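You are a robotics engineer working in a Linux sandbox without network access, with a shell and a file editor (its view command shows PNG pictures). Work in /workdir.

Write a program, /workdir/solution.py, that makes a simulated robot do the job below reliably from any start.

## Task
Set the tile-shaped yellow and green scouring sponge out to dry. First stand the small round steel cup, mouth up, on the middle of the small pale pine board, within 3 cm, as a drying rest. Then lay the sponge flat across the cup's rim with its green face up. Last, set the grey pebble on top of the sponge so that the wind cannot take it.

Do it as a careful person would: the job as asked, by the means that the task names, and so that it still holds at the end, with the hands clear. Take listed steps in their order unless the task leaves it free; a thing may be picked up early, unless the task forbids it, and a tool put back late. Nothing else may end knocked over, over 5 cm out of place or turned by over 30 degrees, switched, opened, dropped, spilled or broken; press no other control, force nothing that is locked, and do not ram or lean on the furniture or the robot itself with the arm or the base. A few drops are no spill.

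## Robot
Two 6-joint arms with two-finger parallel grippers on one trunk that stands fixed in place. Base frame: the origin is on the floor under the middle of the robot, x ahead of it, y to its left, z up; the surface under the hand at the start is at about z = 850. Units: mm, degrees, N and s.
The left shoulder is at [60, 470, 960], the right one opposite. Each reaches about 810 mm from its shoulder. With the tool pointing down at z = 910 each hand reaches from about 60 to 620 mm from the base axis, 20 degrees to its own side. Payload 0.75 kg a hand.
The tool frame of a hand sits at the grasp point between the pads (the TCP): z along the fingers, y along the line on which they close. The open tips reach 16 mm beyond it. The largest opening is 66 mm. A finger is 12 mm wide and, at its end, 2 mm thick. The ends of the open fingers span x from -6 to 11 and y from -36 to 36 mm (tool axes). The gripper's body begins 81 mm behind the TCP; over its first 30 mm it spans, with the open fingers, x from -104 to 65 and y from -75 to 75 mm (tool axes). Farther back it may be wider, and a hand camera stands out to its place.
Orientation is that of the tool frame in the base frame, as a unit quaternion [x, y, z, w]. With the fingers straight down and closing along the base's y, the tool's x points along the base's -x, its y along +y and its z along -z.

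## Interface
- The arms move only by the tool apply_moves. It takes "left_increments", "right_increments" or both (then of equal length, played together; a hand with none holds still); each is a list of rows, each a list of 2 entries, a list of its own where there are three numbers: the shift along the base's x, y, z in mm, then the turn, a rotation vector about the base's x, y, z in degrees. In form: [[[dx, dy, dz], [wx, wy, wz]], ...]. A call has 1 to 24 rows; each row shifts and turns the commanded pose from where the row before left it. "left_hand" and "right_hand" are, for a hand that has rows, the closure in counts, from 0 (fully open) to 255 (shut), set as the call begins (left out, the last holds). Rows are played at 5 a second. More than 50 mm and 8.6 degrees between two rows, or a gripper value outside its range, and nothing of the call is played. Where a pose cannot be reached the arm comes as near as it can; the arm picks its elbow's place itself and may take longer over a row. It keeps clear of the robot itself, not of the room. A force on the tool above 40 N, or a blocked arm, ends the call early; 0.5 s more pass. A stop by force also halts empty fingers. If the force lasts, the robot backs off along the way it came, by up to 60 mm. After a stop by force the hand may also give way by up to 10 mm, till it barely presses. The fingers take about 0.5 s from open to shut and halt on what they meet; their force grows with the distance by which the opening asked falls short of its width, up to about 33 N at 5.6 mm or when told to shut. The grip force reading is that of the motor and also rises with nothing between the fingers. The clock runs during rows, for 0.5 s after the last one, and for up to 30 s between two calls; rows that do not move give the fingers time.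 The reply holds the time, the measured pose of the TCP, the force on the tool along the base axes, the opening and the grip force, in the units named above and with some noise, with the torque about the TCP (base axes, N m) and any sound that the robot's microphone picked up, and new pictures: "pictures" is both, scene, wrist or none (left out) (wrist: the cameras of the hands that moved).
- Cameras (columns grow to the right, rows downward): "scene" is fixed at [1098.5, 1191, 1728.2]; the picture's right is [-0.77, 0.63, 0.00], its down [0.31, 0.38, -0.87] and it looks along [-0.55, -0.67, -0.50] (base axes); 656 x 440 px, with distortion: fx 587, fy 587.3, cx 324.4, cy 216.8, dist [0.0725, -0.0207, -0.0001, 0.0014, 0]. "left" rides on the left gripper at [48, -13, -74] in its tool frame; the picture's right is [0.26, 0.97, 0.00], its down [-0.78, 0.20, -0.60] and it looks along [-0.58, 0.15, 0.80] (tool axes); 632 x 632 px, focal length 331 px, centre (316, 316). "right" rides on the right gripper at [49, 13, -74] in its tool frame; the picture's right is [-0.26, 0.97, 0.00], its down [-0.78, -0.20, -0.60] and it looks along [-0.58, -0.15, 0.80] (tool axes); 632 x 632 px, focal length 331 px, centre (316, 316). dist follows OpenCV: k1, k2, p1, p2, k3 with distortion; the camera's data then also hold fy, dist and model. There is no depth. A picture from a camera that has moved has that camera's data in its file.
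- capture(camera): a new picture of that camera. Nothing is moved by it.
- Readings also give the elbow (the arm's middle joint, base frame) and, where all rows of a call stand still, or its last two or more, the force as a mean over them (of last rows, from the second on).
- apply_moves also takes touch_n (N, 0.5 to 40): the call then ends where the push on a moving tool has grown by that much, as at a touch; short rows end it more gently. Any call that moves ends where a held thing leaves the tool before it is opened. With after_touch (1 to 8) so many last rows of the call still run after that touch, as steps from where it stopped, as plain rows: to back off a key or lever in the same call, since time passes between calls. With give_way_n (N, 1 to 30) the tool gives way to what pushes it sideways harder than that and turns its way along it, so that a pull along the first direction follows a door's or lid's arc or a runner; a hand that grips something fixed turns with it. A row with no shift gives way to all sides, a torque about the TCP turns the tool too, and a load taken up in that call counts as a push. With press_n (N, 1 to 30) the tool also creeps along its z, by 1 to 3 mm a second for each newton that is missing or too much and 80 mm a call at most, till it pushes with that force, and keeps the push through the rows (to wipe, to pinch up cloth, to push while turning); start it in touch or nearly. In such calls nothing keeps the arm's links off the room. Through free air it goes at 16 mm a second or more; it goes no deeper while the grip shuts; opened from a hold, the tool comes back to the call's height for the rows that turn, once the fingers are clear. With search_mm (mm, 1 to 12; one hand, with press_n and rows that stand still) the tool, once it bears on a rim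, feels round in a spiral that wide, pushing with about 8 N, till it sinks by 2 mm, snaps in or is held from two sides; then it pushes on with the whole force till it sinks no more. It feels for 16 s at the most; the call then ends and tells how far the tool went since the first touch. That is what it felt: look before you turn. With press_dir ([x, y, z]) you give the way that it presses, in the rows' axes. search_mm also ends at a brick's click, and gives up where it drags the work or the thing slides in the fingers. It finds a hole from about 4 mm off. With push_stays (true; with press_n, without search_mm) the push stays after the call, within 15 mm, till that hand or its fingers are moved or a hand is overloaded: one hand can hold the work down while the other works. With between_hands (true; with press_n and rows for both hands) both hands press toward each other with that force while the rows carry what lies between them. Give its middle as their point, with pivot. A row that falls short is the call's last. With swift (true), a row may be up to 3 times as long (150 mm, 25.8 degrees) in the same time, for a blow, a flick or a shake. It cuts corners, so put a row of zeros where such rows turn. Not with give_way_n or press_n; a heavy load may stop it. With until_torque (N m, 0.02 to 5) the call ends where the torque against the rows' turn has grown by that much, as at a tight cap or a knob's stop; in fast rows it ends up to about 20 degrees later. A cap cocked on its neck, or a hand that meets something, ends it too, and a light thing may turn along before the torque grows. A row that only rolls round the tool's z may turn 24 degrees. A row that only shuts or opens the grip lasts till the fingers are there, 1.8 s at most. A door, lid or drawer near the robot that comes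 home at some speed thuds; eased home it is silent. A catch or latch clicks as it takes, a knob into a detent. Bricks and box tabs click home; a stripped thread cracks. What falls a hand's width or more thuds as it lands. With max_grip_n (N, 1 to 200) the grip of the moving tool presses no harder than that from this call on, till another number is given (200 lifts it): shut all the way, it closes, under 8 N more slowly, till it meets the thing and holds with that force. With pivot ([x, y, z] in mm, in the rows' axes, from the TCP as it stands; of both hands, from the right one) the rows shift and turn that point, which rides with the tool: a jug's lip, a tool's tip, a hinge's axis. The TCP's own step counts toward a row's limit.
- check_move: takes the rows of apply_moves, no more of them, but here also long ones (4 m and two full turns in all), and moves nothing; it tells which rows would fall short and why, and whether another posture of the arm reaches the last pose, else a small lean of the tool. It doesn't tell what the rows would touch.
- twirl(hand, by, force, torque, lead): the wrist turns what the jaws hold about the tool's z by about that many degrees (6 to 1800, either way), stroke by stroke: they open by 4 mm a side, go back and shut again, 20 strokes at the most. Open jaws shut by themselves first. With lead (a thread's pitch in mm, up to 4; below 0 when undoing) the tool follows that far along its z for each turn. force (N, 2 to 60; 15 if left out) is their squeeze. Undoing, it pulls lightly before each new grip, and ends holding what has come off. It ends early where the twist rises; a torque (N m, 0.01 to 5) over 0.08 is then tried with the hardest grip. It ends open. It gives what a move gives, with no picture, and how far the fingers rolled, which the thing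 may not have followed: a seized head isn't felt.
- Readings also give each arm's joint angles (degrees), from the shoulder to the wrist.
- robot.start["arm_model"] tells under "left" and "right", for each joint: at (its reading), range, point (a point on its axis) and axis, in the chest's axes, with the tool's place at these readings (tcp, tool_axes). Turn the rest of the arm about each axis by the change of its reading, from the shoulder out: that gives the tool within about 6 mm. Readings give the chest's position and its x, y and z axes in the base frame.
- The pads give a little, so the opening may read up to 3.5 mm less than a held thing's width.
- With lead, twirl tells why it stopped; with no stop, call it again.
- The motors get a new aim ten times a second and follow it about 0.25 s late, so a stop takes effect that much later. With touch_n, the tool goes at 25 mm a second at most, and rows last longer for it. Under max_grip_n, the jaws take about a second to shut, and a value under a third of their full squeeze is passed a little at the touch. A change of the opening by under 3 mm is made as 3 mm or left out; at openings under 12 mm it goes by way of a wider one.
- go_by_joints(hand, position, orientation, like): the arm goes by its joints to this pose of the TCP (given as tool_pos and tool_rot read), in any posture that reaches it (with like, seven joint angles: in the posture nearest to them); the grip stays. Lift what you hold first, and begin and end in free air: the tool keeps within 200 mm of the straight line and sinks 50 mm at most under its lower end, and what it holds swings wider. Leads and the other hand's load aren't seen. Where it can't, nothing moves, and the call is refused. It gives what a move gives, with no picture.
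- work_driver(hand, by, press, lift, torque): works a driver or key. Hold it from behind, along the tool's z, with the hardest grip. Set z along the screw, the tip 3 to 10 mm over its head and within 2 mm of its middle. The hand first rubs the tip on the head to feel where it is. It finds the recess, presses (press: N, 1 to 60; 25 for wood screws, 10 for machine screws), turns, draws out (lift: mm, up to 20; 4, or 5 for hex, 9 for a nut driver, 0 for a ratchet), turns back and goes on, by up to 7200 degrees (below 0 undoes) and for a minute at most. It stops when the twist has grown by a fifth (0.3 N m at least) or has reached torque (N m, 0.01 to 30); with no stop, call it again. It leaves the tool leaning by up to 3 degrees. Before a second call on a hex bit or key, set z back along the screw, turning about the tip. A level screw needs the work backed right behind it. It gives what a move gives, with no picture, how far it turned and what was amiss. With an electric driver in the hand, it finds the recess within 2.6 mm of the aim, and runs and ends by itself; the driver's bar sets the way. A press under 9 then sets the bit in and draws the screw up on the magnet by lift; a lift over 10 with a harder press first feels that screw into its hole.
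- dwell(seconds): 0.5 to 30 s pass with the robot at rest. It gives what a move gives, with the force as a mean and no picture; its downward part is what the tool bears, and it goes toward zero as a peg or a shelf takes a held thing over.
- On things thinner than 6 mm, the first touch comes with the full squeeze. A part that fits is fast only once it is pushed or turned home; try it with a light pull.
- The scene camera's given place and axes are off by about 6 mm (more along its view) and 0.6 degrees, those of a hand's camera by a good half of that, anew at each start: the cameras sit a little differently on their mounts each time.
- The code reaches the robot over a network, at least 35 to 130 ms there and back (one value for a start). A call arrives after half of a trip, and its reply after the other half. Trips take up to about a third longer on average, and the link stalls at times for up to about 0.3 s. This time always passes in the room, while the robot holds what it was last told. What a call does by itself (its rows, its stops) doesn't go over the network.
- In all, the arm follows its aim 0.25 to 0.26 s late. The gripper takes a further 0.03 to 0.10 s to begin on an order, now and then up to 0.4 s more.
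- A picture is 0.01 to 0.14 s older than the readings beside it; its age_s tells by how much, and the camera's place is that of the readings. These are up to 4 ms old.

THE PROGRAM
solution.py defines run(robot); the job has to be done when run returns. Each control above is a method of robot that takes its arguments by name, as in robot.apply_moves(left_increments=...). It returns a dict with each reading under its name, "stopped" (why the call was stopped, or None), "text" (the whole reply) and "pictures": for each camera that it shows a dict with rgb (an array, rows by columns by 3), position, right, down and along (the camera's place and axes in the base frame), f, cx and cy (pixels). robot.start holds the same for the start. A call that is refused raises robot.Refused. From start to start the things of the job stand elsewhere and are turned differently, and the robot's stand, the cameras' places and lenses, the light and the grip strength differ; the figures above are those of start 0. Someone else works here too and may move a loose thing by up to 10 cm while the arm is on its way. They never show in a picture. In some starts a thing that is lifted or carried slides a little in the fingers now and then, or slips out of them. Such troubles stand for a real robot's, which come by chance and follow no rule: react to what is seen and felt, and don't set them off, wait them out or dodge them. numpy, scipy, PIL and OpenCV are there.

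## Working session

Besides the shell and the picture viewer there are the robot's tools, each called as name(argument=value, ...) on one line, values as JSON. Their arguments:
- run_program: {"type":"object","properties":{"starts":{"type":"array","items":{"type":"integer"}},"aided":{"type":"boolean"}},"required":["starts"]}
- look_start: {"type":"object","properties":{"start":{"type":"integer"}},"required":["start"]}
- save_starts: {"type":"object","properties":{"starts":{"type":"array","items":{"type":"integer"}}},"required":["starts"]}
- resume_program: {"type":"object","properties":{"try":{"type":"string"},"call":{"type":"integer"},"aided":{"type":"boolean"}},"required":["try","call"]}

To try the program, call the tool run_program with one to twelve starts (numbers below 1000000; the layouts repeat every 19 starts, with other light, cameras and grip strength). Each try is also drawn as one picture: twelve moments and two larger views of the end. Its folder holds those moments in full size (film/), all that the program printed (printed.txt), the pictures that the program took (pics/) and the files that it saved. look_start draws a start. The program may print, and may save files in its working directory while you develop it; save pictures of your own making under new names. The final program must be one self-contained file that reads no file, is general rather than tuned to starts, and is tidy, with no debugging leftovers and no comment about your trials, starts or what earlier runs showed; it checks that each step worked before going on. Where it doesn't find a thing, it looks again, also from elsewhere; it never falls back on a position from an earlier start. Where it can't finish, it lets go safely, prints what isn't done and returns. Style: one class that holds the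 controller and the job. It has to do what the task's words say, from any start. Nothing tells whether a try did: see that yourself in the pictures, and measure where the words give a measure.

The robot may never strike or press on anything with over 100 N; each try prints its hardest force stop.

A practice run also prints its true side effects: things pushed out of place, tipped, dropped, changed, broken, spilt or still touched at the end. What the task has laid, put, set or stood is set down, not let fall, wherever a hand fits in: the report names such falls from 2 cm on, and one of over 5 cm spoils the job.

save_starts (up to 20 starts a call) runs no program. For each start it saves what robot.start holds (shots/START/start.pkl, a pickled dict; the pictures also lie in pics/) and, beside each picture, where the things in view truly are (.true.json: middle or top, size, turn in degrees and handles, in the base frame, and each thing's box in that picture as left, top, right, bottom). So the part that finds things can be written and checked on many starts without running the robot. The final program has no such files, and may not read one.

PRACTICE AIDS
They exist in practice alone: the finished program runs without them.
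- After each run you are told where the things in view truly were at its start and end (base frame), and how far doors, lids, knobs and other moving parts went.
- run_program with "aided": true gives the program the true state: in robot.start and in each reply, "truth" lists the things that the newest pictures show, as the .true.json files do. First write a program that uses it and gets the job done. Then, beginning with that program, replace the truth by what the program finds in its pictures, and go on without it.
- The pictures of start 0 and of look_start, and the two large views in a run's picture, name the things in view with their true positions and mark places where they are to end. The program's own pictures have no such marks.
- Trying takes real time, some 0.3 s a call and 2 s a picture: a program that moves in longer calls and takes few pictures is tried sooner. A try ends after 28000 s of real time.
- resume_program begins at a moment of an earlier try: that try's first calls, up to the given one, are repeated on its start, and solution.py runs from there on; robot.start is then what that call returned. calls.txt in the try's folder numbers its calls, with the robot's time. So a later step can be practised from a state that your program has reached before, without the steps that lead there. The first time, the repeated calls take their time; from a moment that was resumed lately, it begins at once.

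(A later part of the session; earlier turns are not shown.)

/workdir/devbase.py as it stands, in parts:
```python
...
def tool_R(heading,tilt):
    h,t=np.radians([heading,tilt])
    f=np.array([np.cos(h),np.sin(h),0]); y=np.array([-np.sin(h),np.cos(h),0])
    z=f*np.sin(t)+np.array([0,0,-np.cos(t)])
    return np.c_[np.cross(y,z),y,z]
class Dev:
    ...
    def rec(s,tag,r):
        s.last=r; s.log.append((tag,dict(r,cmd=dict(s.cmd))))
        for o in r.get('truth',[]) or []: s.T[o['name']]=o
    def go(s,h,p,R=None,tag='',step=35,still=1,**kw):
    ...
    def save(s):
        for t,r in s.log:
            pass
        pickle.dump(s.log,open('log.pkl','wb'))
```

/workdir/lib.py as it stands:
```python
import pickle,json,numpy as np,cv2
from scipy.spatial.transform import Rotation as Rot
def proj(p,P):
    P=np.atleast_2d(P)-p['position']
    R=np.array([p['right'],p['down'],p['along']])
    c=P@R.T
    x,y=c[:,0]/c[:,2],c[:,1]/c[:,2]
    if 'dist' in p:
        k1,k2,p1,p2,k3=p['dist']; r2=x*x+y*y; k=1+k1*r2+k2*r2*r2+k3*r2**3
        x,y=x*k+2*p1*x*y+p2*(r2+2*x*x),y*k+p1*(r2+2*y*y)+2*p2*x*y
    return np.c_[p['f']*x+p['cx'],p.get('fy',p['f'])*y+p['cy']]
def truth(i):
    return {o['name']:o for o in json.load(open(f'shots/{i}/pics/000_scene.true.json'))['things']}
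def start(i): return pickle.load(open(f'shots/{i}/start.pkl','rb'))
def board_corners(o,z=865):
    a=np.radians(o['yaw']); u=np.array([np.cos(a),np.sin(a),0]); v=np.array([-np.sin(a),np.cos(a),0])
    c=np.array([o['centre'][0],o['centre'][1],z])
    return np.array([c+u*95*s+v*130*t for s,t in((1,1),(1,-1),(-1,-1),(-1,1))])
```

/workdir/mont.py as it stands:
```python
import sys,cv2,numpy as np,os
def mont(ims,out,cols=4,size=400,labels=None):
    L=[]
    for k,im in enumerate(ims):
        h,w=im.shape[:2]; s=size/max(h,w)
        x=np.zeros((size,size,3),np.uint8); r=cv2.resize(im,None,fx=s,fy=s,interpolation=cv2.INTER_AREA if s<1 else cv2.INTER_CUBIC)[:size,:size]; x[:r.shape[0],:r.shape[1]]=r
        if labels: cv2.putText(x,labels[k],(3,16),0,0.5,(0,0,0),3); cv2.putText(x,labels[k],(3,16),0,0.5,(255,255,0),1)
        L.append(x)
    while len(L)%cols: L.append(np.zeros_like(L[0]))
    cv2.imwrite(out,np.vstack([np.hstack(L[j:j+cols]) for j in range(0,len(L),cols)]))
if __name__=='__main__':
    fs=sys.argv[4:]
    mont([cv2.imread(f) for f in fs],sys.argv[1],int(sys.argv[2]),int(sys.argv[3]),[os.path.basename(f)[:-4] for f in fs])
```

```bash
cd /workdir; cut -c1-250 runs/003_start0/printed.txt | sed -n '46,85p' | grep -v -E '^(down|above)'; cd runs/003_start0/pics; ls *.png | tr '\n' ' '; python3 /workdir/mont.py /workdir/pics/a.png 4 330 $(ls *_left.png | sed -n '2,9p') $(ls *_right.png | sed -n '2,9p')
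```

```text
    {'name': 'scouring sponge', 'centre': [525.0, -204.0, 866.0], 'corners': [[498.0, -250.0, 867.0], [549.0, -247.0, 852.0], [557.0, -163.0, 877.0], [498.0, -159.0, 879.0]], 'top_z': 892.0}
rel [  4.5 -21.1  11.3] [-7.34788079e-16 -1.20000000e+01  8.00000000e+00]
lift right t 57.4 cmd [ 528. -223.  964.] err [  0.4   1.4 -19.1] [-0.8  3.8  0.6] F [6.5, 1.9, -6.6] w 36.0 3.7 
    {'name': 'scouring sponge', 'centre': [522.0, -198.0, 921.0], 'corners': [[485.0, -162.0, 928.0], [504.0, -245.0, 936.0], [549.0, -233.0, 908.0], [543.0, -150.0, 906.0]], 'top_z': 956.0}
over right t 60.8 cmd [531.9 107.1 964. ] err [ 0.8 -5.2 -6.5] [-0.5  1.2  1.1] F [-9.6, -11.3, 0.0] w 20.0 7.8 
    {'name': 'scouring sponge', 'centre': [542.0, 124.0, 939.0], 'corners': [[501.0, 97.0, 953.0], [539.0, 81.0, 918.0], [591.0, 145.0, 924.0], [539.0, 174.0, 949.0]], 'top_z': 970.0}
    {'name': 'scouring sponge', 'centre': [544.0, 125.0, 926.0], 'corners': [[502.0, 98.0, 940.0], [540.0, 82.0, 905.0], [592.0, 146.0, 911.0], [540.0, 175.0, 936.0]], 'top_z': 957.0}
ease right t 66.6 cmd [555.  143.7 889. ] err [-22.7 -41.   26.3] [-1.6  1.8  0.9] F [-4.7, -6.7, -4.3] w 19.5 8.2 
    {'name': 'scouring sponge', 'centre': [542.0, 123.0, 901.0], 'corners': [[500.0, 97.0, 912.0], [541.0, 80.0, 880.0], [592.0, 143.0, 899.0], [537.0, 173.0, 912.0]], 'top_z': 933.0}
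open right t 68.4 cmd [555.  143.7 889. ] err [-22.9 -41.3  26.3] [-1.7  1.9  1. ] F [16.0, 20.2, 1.0] w 66.0 0.0 
    {'name': 'scouring sponge', 'centre': [536.0, 130.0, 896.0], 'corners': [[490.0, 104.0, 909.0], [542.0, 78.0, 910.0], [581.0, 156.0, 910.0], [529.0, 182.0, 910.0]], 'top_z': 910.0}
out right t 69.6 cmd [545.5 132.1 949. ] err [-21.7 -40.1   8.3] [-2.7  2.7  1. ] F [-1.9, -1.8, -8.5] w 66.0 0.0 
    {'name': 'scouring sponge', 'centre': [535.0, 130.0, 896.0], 'corners': [[490.0, 104.0, 909.0], [542.0, 78.0, 910.0], [581.0, 156.0, 910.0], [529.0, 182.0, 910.0]], 'top_z': 910.0}
away right t 70.7 cmd [ 469.6   39.2 1009. ] err [43.  37.3 -8.3] [ 25.5 -19.8   0.6] F [-5.7, -7.0, -0.5] w 66.0 0.0 
    {'name': 'scouring sponge', 'centre': [535.0, 130.0, 896.0], 'corners': [[490.0, 104.0, 909.0], [542.0, 78.0, 910.0], [581.0, 156.0, 910.0], [529.0, 182.0, 910.0]], 'top_z': 910.0}
park right t 74.5 cmd [ 330. -400. 1060.] err [45.5 35.6  2.1] [  0.5 -32.5   0.8] F [11.4, 7.5, 3.4] w 66.0 0.1 
== cloth weight tilt 10 -99.00000000000001 -35.5946884990431
hover left t 78.3 cmd [ 387.4  286.1 1000. ] err [ 4.8 54.1  6.5] [-1.1 -1.5  5. ] F [-11.5, 3.5, -3.6] w 66.0 0.1 
mid left t 79.5 cmd [380.3 241.4 950. ] err [ 4.6 53.3 11.7] [-1.3 -1.8  4.4] F [1.3, 0.6, 5.6] w 66.0 0.2 
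low left t 80.7 cmd [375.1 212.2 910. ] err [ 6.4 54.2 11.9] [-1.2 -1.9  4.5] F [2.1, -0.8, 6.0] w 66.0 0.0 
low left t 81.7 cmd [373.2 212.2 898.1] err [ 7.1 53.8 11.3] [-1.3 -1.8  4.8] F [2.2, -0.2, 6.7] w 66.0 0.1 
low left t 82.7 cmd [372.6 212.2 898.7] err [ 7.  53.1 10.1] [-1.3 -1.8  4.6] F [-0.1, 0.9, 3.1] w 66.0 0.2 
grip left t 84.1 cmd [372.  208.  859.9] err [ 6.7 54.  12.4] [-1.2 -1.7  4.8] F [1.8, -0.2, 6.5] w 66.0 0.1 
grip left t 85.1 cmd [372.3 208.  857.6] err [ 6.7 53.8 12.9] [-1.2 -1.8  4.6] F [4.2, -0.1, 11.5] w 66.0 0.1 
grip left t 86.1 cmd [372.3 208.  857.1] err [ 6.7 53.7 13.4] [-1.3 -1.8  4.6] F [-1.2, 2.4, 11.0] w 66.0 0.0 
shut left t 91.5 cmd [372.3 208.  857.1] err [-0.9 52.9 11.8] [-1.  -0.7  4.6] F [-11.7, 4.9, 14.4] w 0.0 9.4 
    {'name': 'cloth weight', 'centre': [373.0, 221.0, 867.0], 'yaw': 93.0, 'tilt': 0, 'foot_top_z': [850.0, 885.0]}
rel [-1.6 39.9  1.9] [0. 0. 3.]
lift left t 93.1 cmd [379. 233. 991.] err [ 3.6 47.6 -3.8] [-0.3  0.   4.4] F [0.2, -1.8, -8.9] w 0.0 9.8 
    {'name': 'cloth weight', 'centre': [373.0, 221.0, 867.0], 'yaw': 93.0, 'tilt': 0, 'foot_top_z': [850.0, 885.0]}
over left t 95.9 cmd [522.8 138.7 991. ] err [ 7.5 53.5  2.5] [ 1.5 -1.5  4.4] F [-18.7, 12.8, -6.2] w 0.0 9.9 
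    {'name': 'cloth weight', 'centre': [373.0, 221.0, 867.0], 'yaw': 93.0, 'tilt': 0, 'foot_top_z': [850.0, 885.0]}
000_left.png 000_right.png 000_scene.png 002_left.png 005_left.png 009_left.png 013_left.png 014_left.png 016_left.png 017_left.png 017_scene.png 021_left.png 029_left.png 030_left.png 032_left.png 033_left.png 033_scene.png 034_scene.png 035_right.png 038_right.png 042_right.png 047_right.png 048_right.png 049_right.png 051_right.png 051_scene.png 055_right.png 058_right.png 060_right.png 061_right.png 062_right.png 062_scene.png 063_scene.png 064_left.png 066_left.png 071_left.png 076_left.png 077_left.png 079_left.png 080_left.png 080_scene.png 084_left.png 092_left.png 093_left.png 095_left.png 096_left.png 096_scene.png 097_scene.png 
```

View /workdir/pics/a.png

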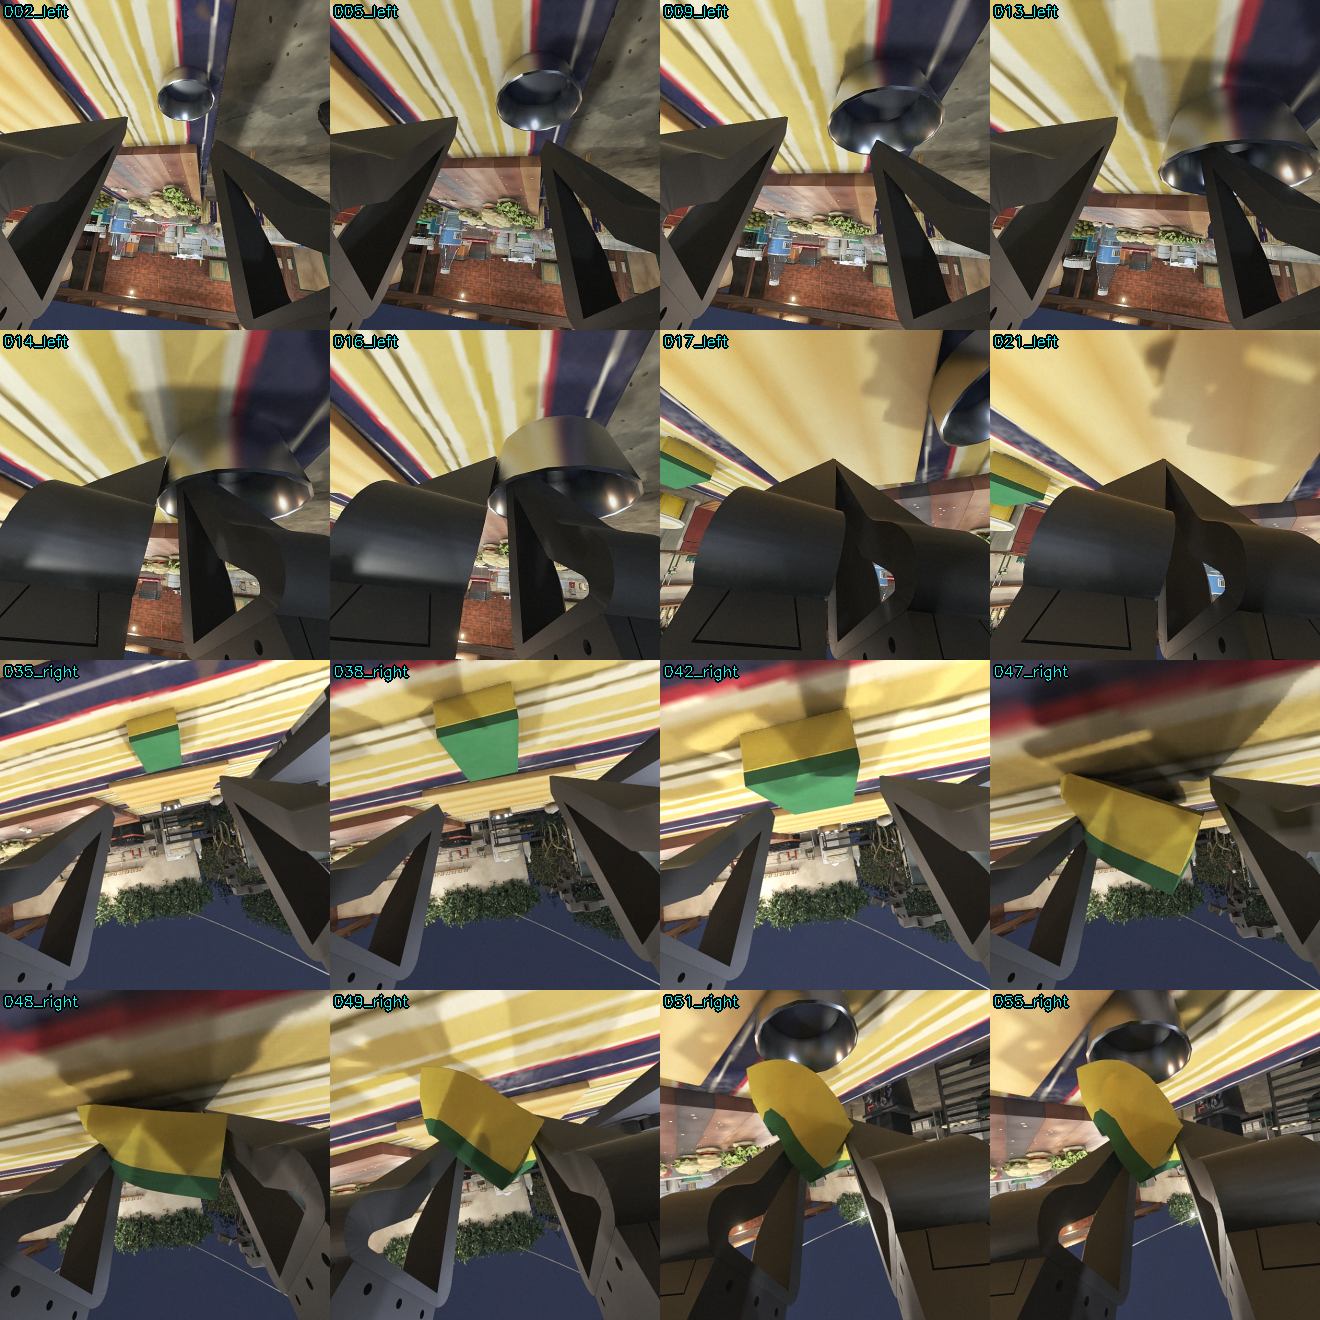

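```bash
cd /workdir; cat >> lib.py <<'E'
from mont import mont
def ortho(p,z,x0=250,x1=800,y0=-500,y1=420,res=2,img=None):
    X,Y=np.meshgrid(np.arange(x0,x1,res),np.arange(y0,y1,res),indexing='ij')
    uv=proj(p,np.c_[X.ravel(),Y.ravel(),np.full(X.size,z)]).astype(np.float32).reshape(*X.shape,2)
    return cv2.remap(p['rgb'] if img is None else img,uv[...,0],uv[...,1],cv2.INTER_LINEAR)
E
cat > a3.py <<'E'
from lib import *
L=[]
for i in (0,1,2,4,9,11,13,17):
    p=start(i)['pictures']['scene']; o=ortho(p,865)
    f=cv2.GaussianBlur(o.astype(np.float32),(0,0),0.8)+4; R,G,B=np.log(f).transpose(2,0,1)
    rg=R-G; gb=G-B
    L.append(np.hstack([o[...,::-1]]+[cv2.applyColorMap(np.clip(x,0,255).astype(np.uint8),cv2.COLORMAP_TURBO) for x in(rg*500+80,gb*250+60)]))
cv2.imwrite('pics/a.png',cv2.resize(np.vstack(L),None,fx=.8,fy=.8,interpolation=cv2.INTER_AREA))
E
python3 a3.py
```

```text
(no output)
```

View /workdir/pics/a.png

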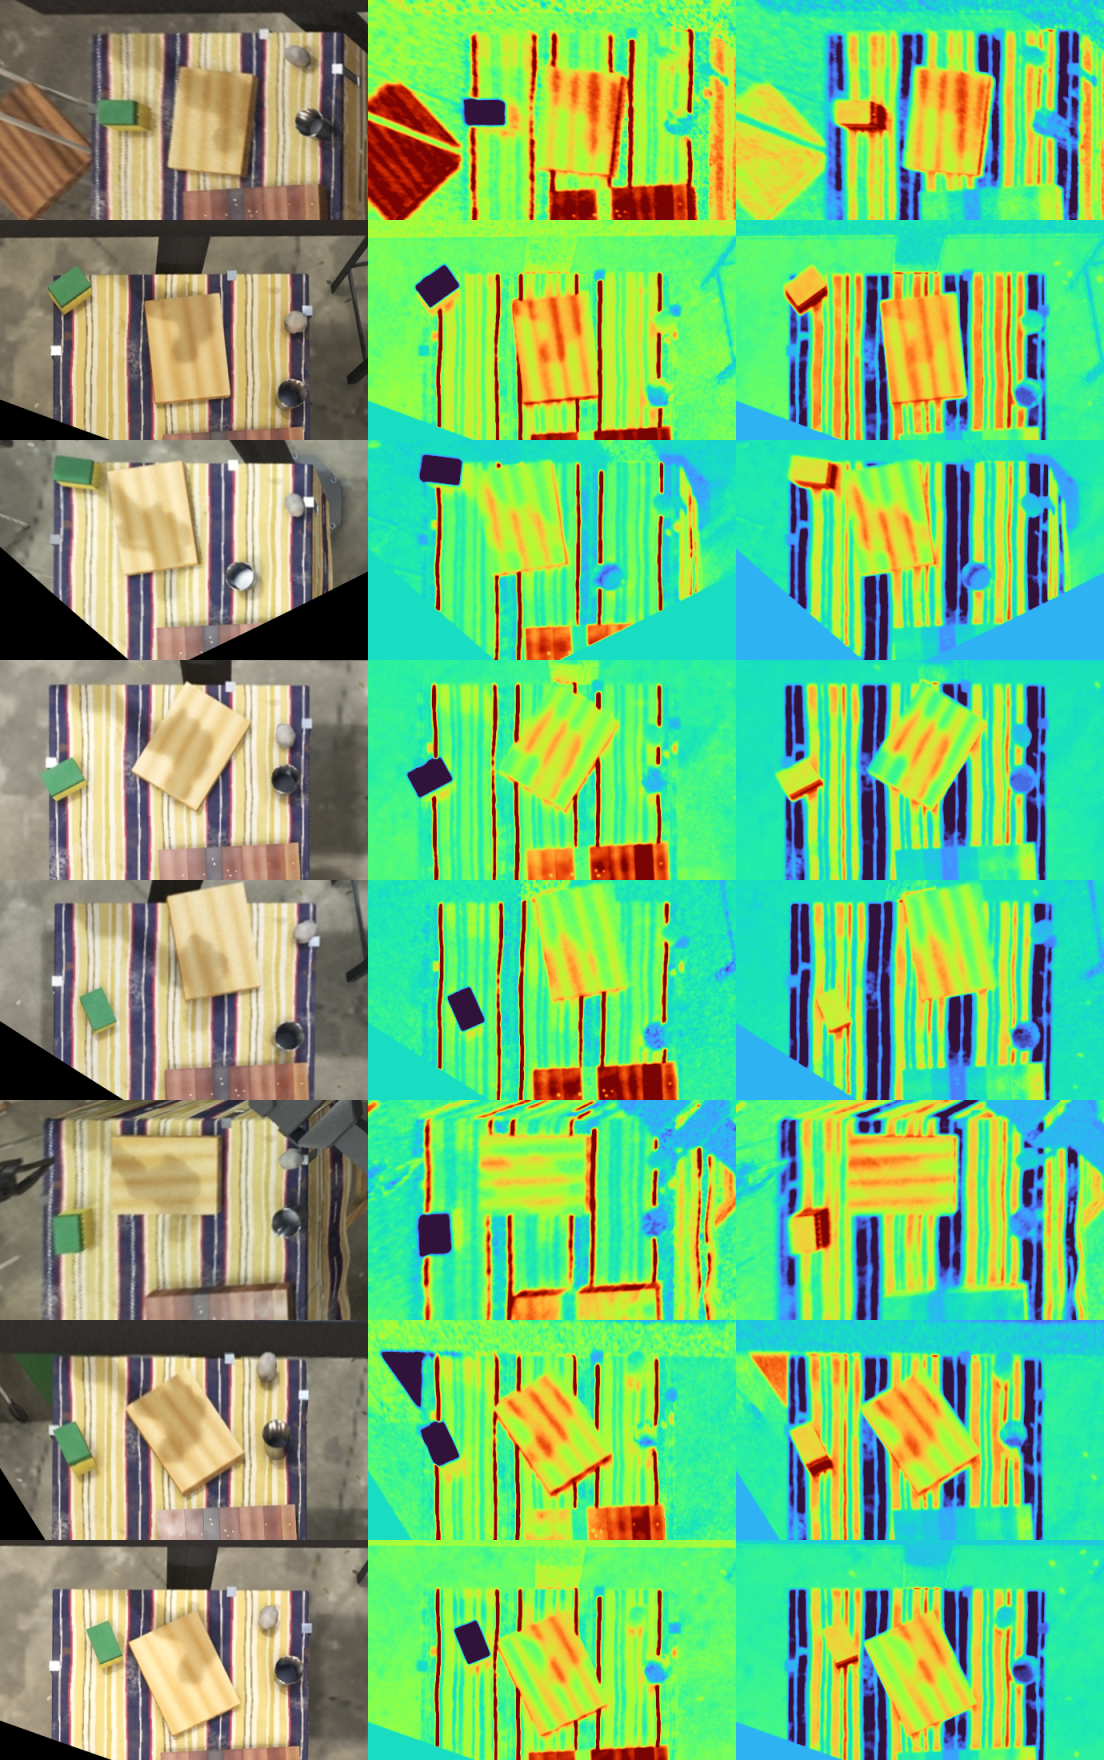

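```bash
cd /workdir; cat > truepose.py <<'E'
from lib import *
from scipy.optimize import least_squares
from scipy.ndimage import map_coordinates, gaussian_filter1d
np.set_printoptions(suppress=True,linewidth=200,precision=1)
def perturbed(p,x,tcp):
    R=Rot.from_rotvec(x[:3],degrees=True).as_matrix()
    q=dict(p); q['position']=tcp+R@(p['position']-tcp)+x[3:6]
    for k in('right','down','along'): q[k]=R@p[k]
    return q
def box_edges(top,h,cam,n=40):
    P=[];T=[];c=top.mean(0)
    for k in range(4):
        a,b=top[k],top[(k+1)%4]; out=(a+b)/2-c
        dz=np.array([0,0,-h if (cam-(a+b)/2)@out>0 else 0])
        s=np.linspace(.06,.94,n)[:,None]; P.append(a+(b-a)*s+dz); T.append(np.tile(out/np.linalg.norm(out),(n,1)))
    return np.vstack(P),np.vstack(T)
def true_pose(p,tcp,T,dbg=None,x0=None):
    f=np.log(cv2.GaussianBlur(p['rgb'].astype(np.float32),(0,0),1.0)+4); R,G,B=f.transpose(2,0,1); rg=R-G; gb=G-B
    dark=cv2.dilate(((p['rgb'].max(2)<75)&(np.abs(gb)<.25)&(rg>-.15)).astype(np.uint8),np.ones((5,5)))>0
    bc=board_corners(T['pine board']); m=np.zeros(rg.shape,np.uint8)
    yel=(gb>.3)&(rg>-.1)&(rg<.4)&(R>np.log(100))
    v=rg[yel]; th=cv2.threshold(np.clip((v+.1)*500,0,255).astype(np.uint8),0,255,cv2.THRESH_OTSU)[0]/500-.1
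    wood=np.clip((rg-th)/.04+.5,0,1)*(gb>.22)*(rg<.45); wood=cv2.morphologyEx(wood.astype(np.float32),cv2.MORPH_OPEN,np.ones((7,7)))
    green=np.clip((-rg-.12)/.2,0,1)*(gb>0)
    parts=[(box_edges(bc,15,p['position']),wood)]
    sc=np.array(T['scouring sponge']['corners']); sc[:,2]=879.5
    parts.append((box_edges(sc,7.5,p['position'],15),green))
    x=np.zeros(6) if x0 is None else x0.copy()
    for reach in(35,30,20,12,8,5,4):
        q=perturbed(p,x,tcp); PP=[];UV=[];NN=[]
        for (P,O),F in parts:
            ok=(P-q['position'])@q['along']>30; P,O=P[ok],O[ok]
            if not len(P): continue
            uv=proj(q,P); t=proj(q,P+np.cross(O,[0,0,1]))-uv; n=np.c_[t[:,1],-t[:,0]]; n/=np.linalg.norm(n,axis=1)[:,None]
            n*=np.sign(((proj(q,P+O)-uv)*n).sum(1))[:,None]
            s=np.arange(-reach-4,reach+4.1,.5); S=uv[:,None]+n[:,None]*s[:,None]
            v=map_coordinates(F,[S[...,1],S[...,0]],order=1,mode='nearest'); d=-gaussian_filter1d(v,4,axis=1,order=1,mode='nearest')
            bad=map_coordinates(dark.astype(np.uint8),[S[...,1],S[...,0]],order=0,cval=1)>0
            from scipy.ndimage import maximum_filter1d
            d[maximum_filter1d(bad,9,axis=1)]=0; k=(d*np.exp(-(s/reach)**2/2)).argmax(1); i=np.arange(len(k)); ok=d[i,k]>.04
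            PP.append(P[ok]);UV.append(S[i,k][ok]);NN.append(n[ok])
        PP,UV,NN=map(np.vstack,(PP,UV,NN))
        if len(PP)<30: return None
        res=lambda x:np.r_[((proj(perturbed(p,x,tcp),PP)-UV)*NN).sum(1),x[:3]/5,x[3:]/10]
        r=least_squares(res,x,loss='cauchy',f_scale=max(1,reach/8)); x=r.x
    sd=np.sqrt(np.diag(np.linalg.inv(r.jac.T@r.jac)))*1.5
    if dbg is not None:
        im=p['rgb'][...,::-1].copy(); q=perturbed(p,x,tcp)
        for u in UV: cv2.circle(im,tuple(u.round().astype(int)),2,(255,0,0),-1)
        for c in(bc,sc): cv2.polylines(im,[proj(q,c).round().astype(np.int32)],True,(255,0,255),1)
        dbg.append(im)
    return x,sd,len(PP),np.median(np.abs(r.fun[:-6]))
if __name__=='__main__':
    D=[]
    for i in range(20):
        s=start(i)
        for h in('right','left'):
            if h=='left' and s['left_tool_pos'][1]>400: continue
            r=true_pose(s['pictures'][h],np.array(s[h+'_tool_pos']),truth(i),D)
            if r: print(i,h,r[0],r[1],r[2],round(r[3],2),s[h+'_joint angles'][:2])
    mont(D[:12],'pics/a.png',4,330)
E
python3 truepose.py
```

```text
0 right [ -9.5  -3.8   2.4  18.9  12.  -43. ] [1.2 1.1 0.6 1.  2.9 7.1] 70 0.89 [53.9, 26.9]
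1 right [-1.1 10.9 -1.3 27.8 18.1 28.4] [0.7 0.3 0.3 1.1 4.3 1.1] 55 0.52 [50.6, 9.9]
2 right [ 1.3 -5.9  2.3 -2.2  1.2  2.3] [0.3 0.3 0.1 1.  1.1 0.5] 87 0.11 [40.7, 7.7]
3 right [  4.1  -4.2   3.1 -19.8  -8.5  -1.1] [0.6 0.4 0.4 2.  3.1 1.4] 72 0.51 [41.3, 10.3]
4 right [ 1.7  0.9 -4.7  4.9  7.8 11.3] [0.3 0.6 0.2 2.  1.8 2.2] 89 0.43 [50.6, 9.8]
5 right [  20.1  -14.5   16.6  -57.7 -125.4  -58.5] [0.8 0.3 0.6 2.5 4.4 3.4] 65 0.49 [59.8, 12.3]
6 right [  2.9  -5.5   0.4 -18.2  -0.3   0.6] [1.1 1.  0.8 3.  2.6 4.5] 63 0.48 [55.4, 35.3]
7 right [  2.9  -3.2   3.8 -13.1   4.5  -7.7] [0.8 0.9 0.2 3.  2.7 2.5] 97 0.01 [39.9, 4.9]
8 right [ 1.1 -3.5  0.9 -3.2  1.8 -4.9] [0.5 0.5 0.1 1.7 2.4 1.7] 95 0.06 [49.9, 5.8]
9 right [-1.8  1.6  1.2 -0.   2.2 -1.6] [0.8 1.1 1.  3.2 6.1 8.2] 59 0.01 [51.4, 14.3]
10 right [  5.9  -3.6  -2.2 -19.  -15.   -0.9] [0.6 0.5 0.4 2.5 3.3 3.2] 50 0.49 [41.3, 10.1]
11 right [ 4.1  5.9  0.6 -4.3 12.3 37.1] [0.4 1.1 0.3 3.2 2.5 5.6] 117 0.8 [50.6, 9.9]
12 right [ -0.4  -4.5   3.9  -6.1 -10.1 -13.2] [1.5 1.2 0.9 4.5 9.7 9.3] 67 0.11 [50.5, 10.1]
13 right [ 1.1  1.4 -3.2 -0.8 -9.1  2.2] [0.5 0.5 0.3 1.5 2.7 2.9] 97 0.5 [50.3, 8.1]
14 right [  1.3   2.8  -1.4   3.  -11.6  -5.1] [0.6 1.5 0.1 5.  2.1 0.9] 75 0.13 [33.1, -2.8]
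15 right [  8.2   2.   11.3 -30.7 -85.5  37.6] [0.5 0.9 0.3 3.2 3.6 5.7] 65 0.49 [59.8, 8.6]
16 right [  1.9  -1.6   4.5   1.1 -15.7  -7.5] [0.6 0.5 0.5 1.8 3.1 1.9] 83 0.4 [52.8, 21.2]
17 right [  1.8   0.1   0.2 -10.3   6.3   4.6] [0.8 1.  0.6 2.2 4.4 5.5] 66 0.02 [51.4, 14.0]
18 right [-0.5 -0.4 -1.4 -3.1 -3.9 -0.6] [0.5 0.5 0.2 1.9 2.6 1. ] 87 0.09 [49.6, 3.4]
19 right [ -9.2  -3.5   3.7  17.    2.6 -45.6] [1.3 1.3 0.5 1.  2.4 8.2] 62 0.93 [54.6, 30.5]
```

View /workdir/pics/a.png

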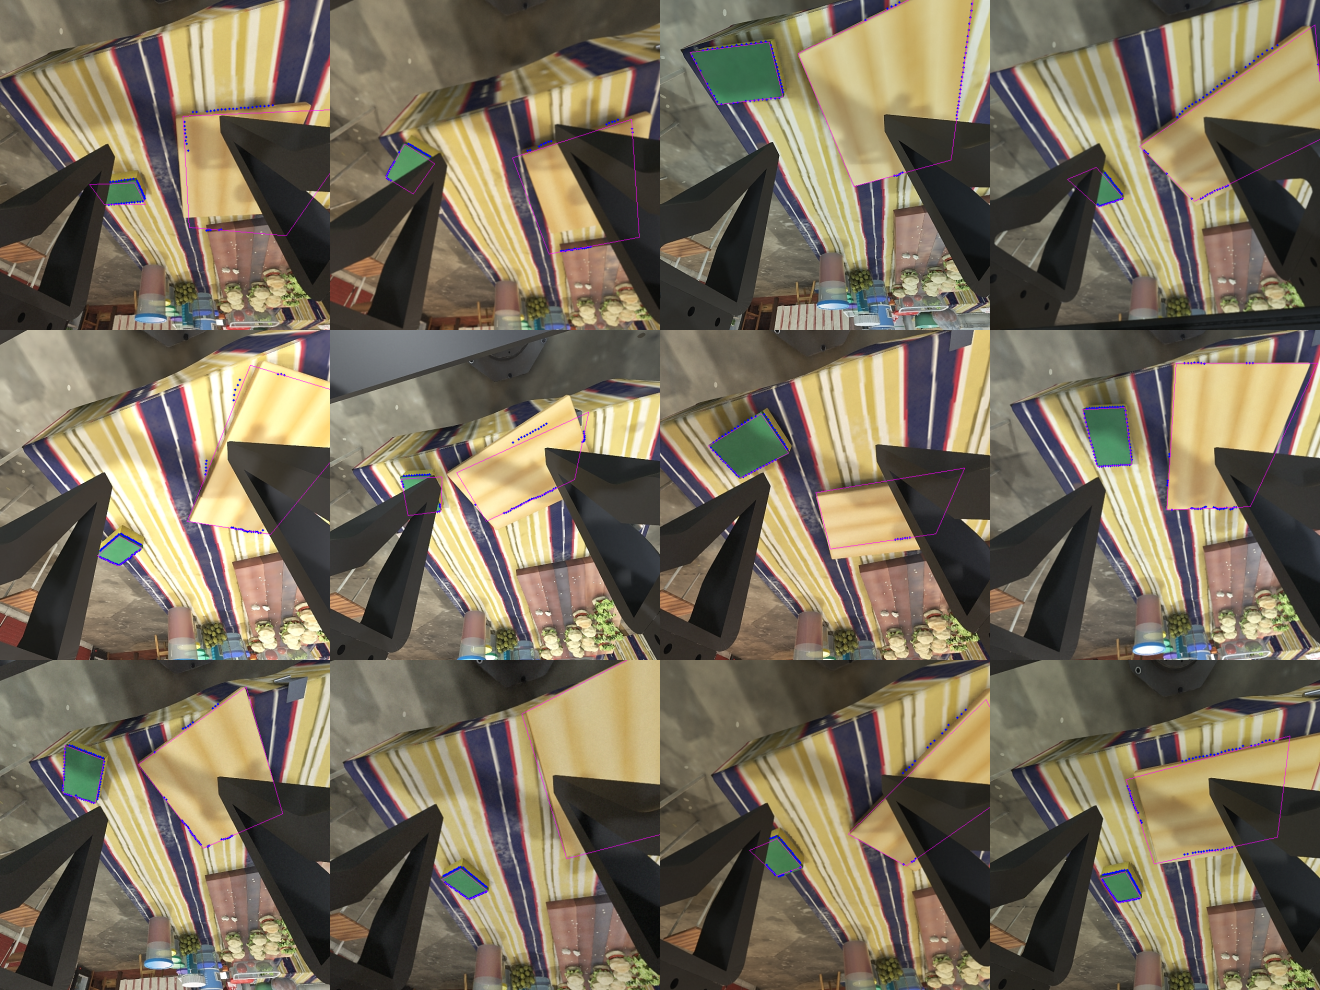

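```bash
cd /workdir; cat > ex2.py <<'E'
SH={'left':np.array([60,470,960.]),'right':np.array([60,-470,960.])}
def head(h,c): v=np.array(c[:2])-SH[h][:2]; return np.degrees(np.arctan2(v[1],v[0]))
def fw(a): return np.array([np.cos(np.radians(a)),np.sin(np.radians(a)),0])
def wd(h,p,R): return np.linalg.norm(p-199.7*R[:,2]-SH[h])
def near(a,ref): return ref+(a-ref+90)%180-90
UP=np.array([0,0,1.])
def run(robot):
    d=Dev(robot)
    c0=lambda n:np.array(d.T[n]['centre'])
    def cap(c,tag):
        r=robot.capture(camera=c); d.rec(tag,dict(d.last,pictures=r['pictures'],truth=r['truth']))
    def look(h,n,a,t,up,back,side=0,**kw):
        p=c0(n)+UP*up-fw(a)*back+fw(a+90)*side; R=tool_R(a,t)
        while wd(h,p,R)>590: p=p-fw(head(h,p))*5
        if p[2]>d.cmd[h][0][2]+5: d.go(h,p+UP*25,R,'via')
        d.go(h,p,R,f'{n}|{t}|{up}',pictures='wrist',**kw)
    try:
        d.go('right',[330,-400,1060],tool_R(0,0),'park')
        d.go('left',[330,450,1060],tool_R(0,0),'park',pictures='scene')
        h='left'
        n='pastry ring'; a=head(h,c0(n))
        for t,up,back,side in((0,130,70,0),(0,55,10,-30),(30,110,70,-30),(30,55,20,-30),(45,55,30,-30)): look(h,n,a,t,up,back,side)
        n='cloth weight'; a=near(d.T[n]['yaw'],head(h,c0(n)))
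        d.go(h,d.cmd[h][0]+UP*80,None,'via')
        for t,up,back,side in((0,130,70,0),(0,50,5,0),(30,110,70,0),(30,50,20,0),(45,50,30,0)): look(h,n,a,t,up,back,side)
        n='pine board'; a=head(h,c0(n))
        d.go(h,d.cmd[h][0]+UP*80,None,'via')
        for t,up,back in((0,220,230),(20,160,230),(40,130,230)): look(h,n,a,t,up,back)
        d.go(h,[330,450,1060],tool_R(0,0),'park')
        h='right'; a=head(h,c0(n))
        for t,up,back in((0,220,230),(20,160,230),(40,130,230)): look(h,n,a,t,up,back)
        n='scouring sponge'; k=np.array(d.T[n]['corners']); e=k[1]-k[0]
        if np.linalg.norm(e)<70: e=k[2]-k[1]
        a=near(np.degrees(np.arctan2(e[1],e[0])),head('right',c0(n)))
        for t,up,back in((0,130,70),(0,55,15),(20,55,25),(30,110,70),(30,55,30),(45,55,40)): look(h,n,a,t,up,back)
        a=head(h,c0(n))
        for da,t,up,back in((-40,30,70,40),(0,30,70,40),(40,30,70,40),(40,0,70,20),(-40,0,70,20)): look(h,n,a+da,t,up,back)
    finally: d.save()
E
cat devbase.py ex2.py > solution.py
```

```text
(no output)
```

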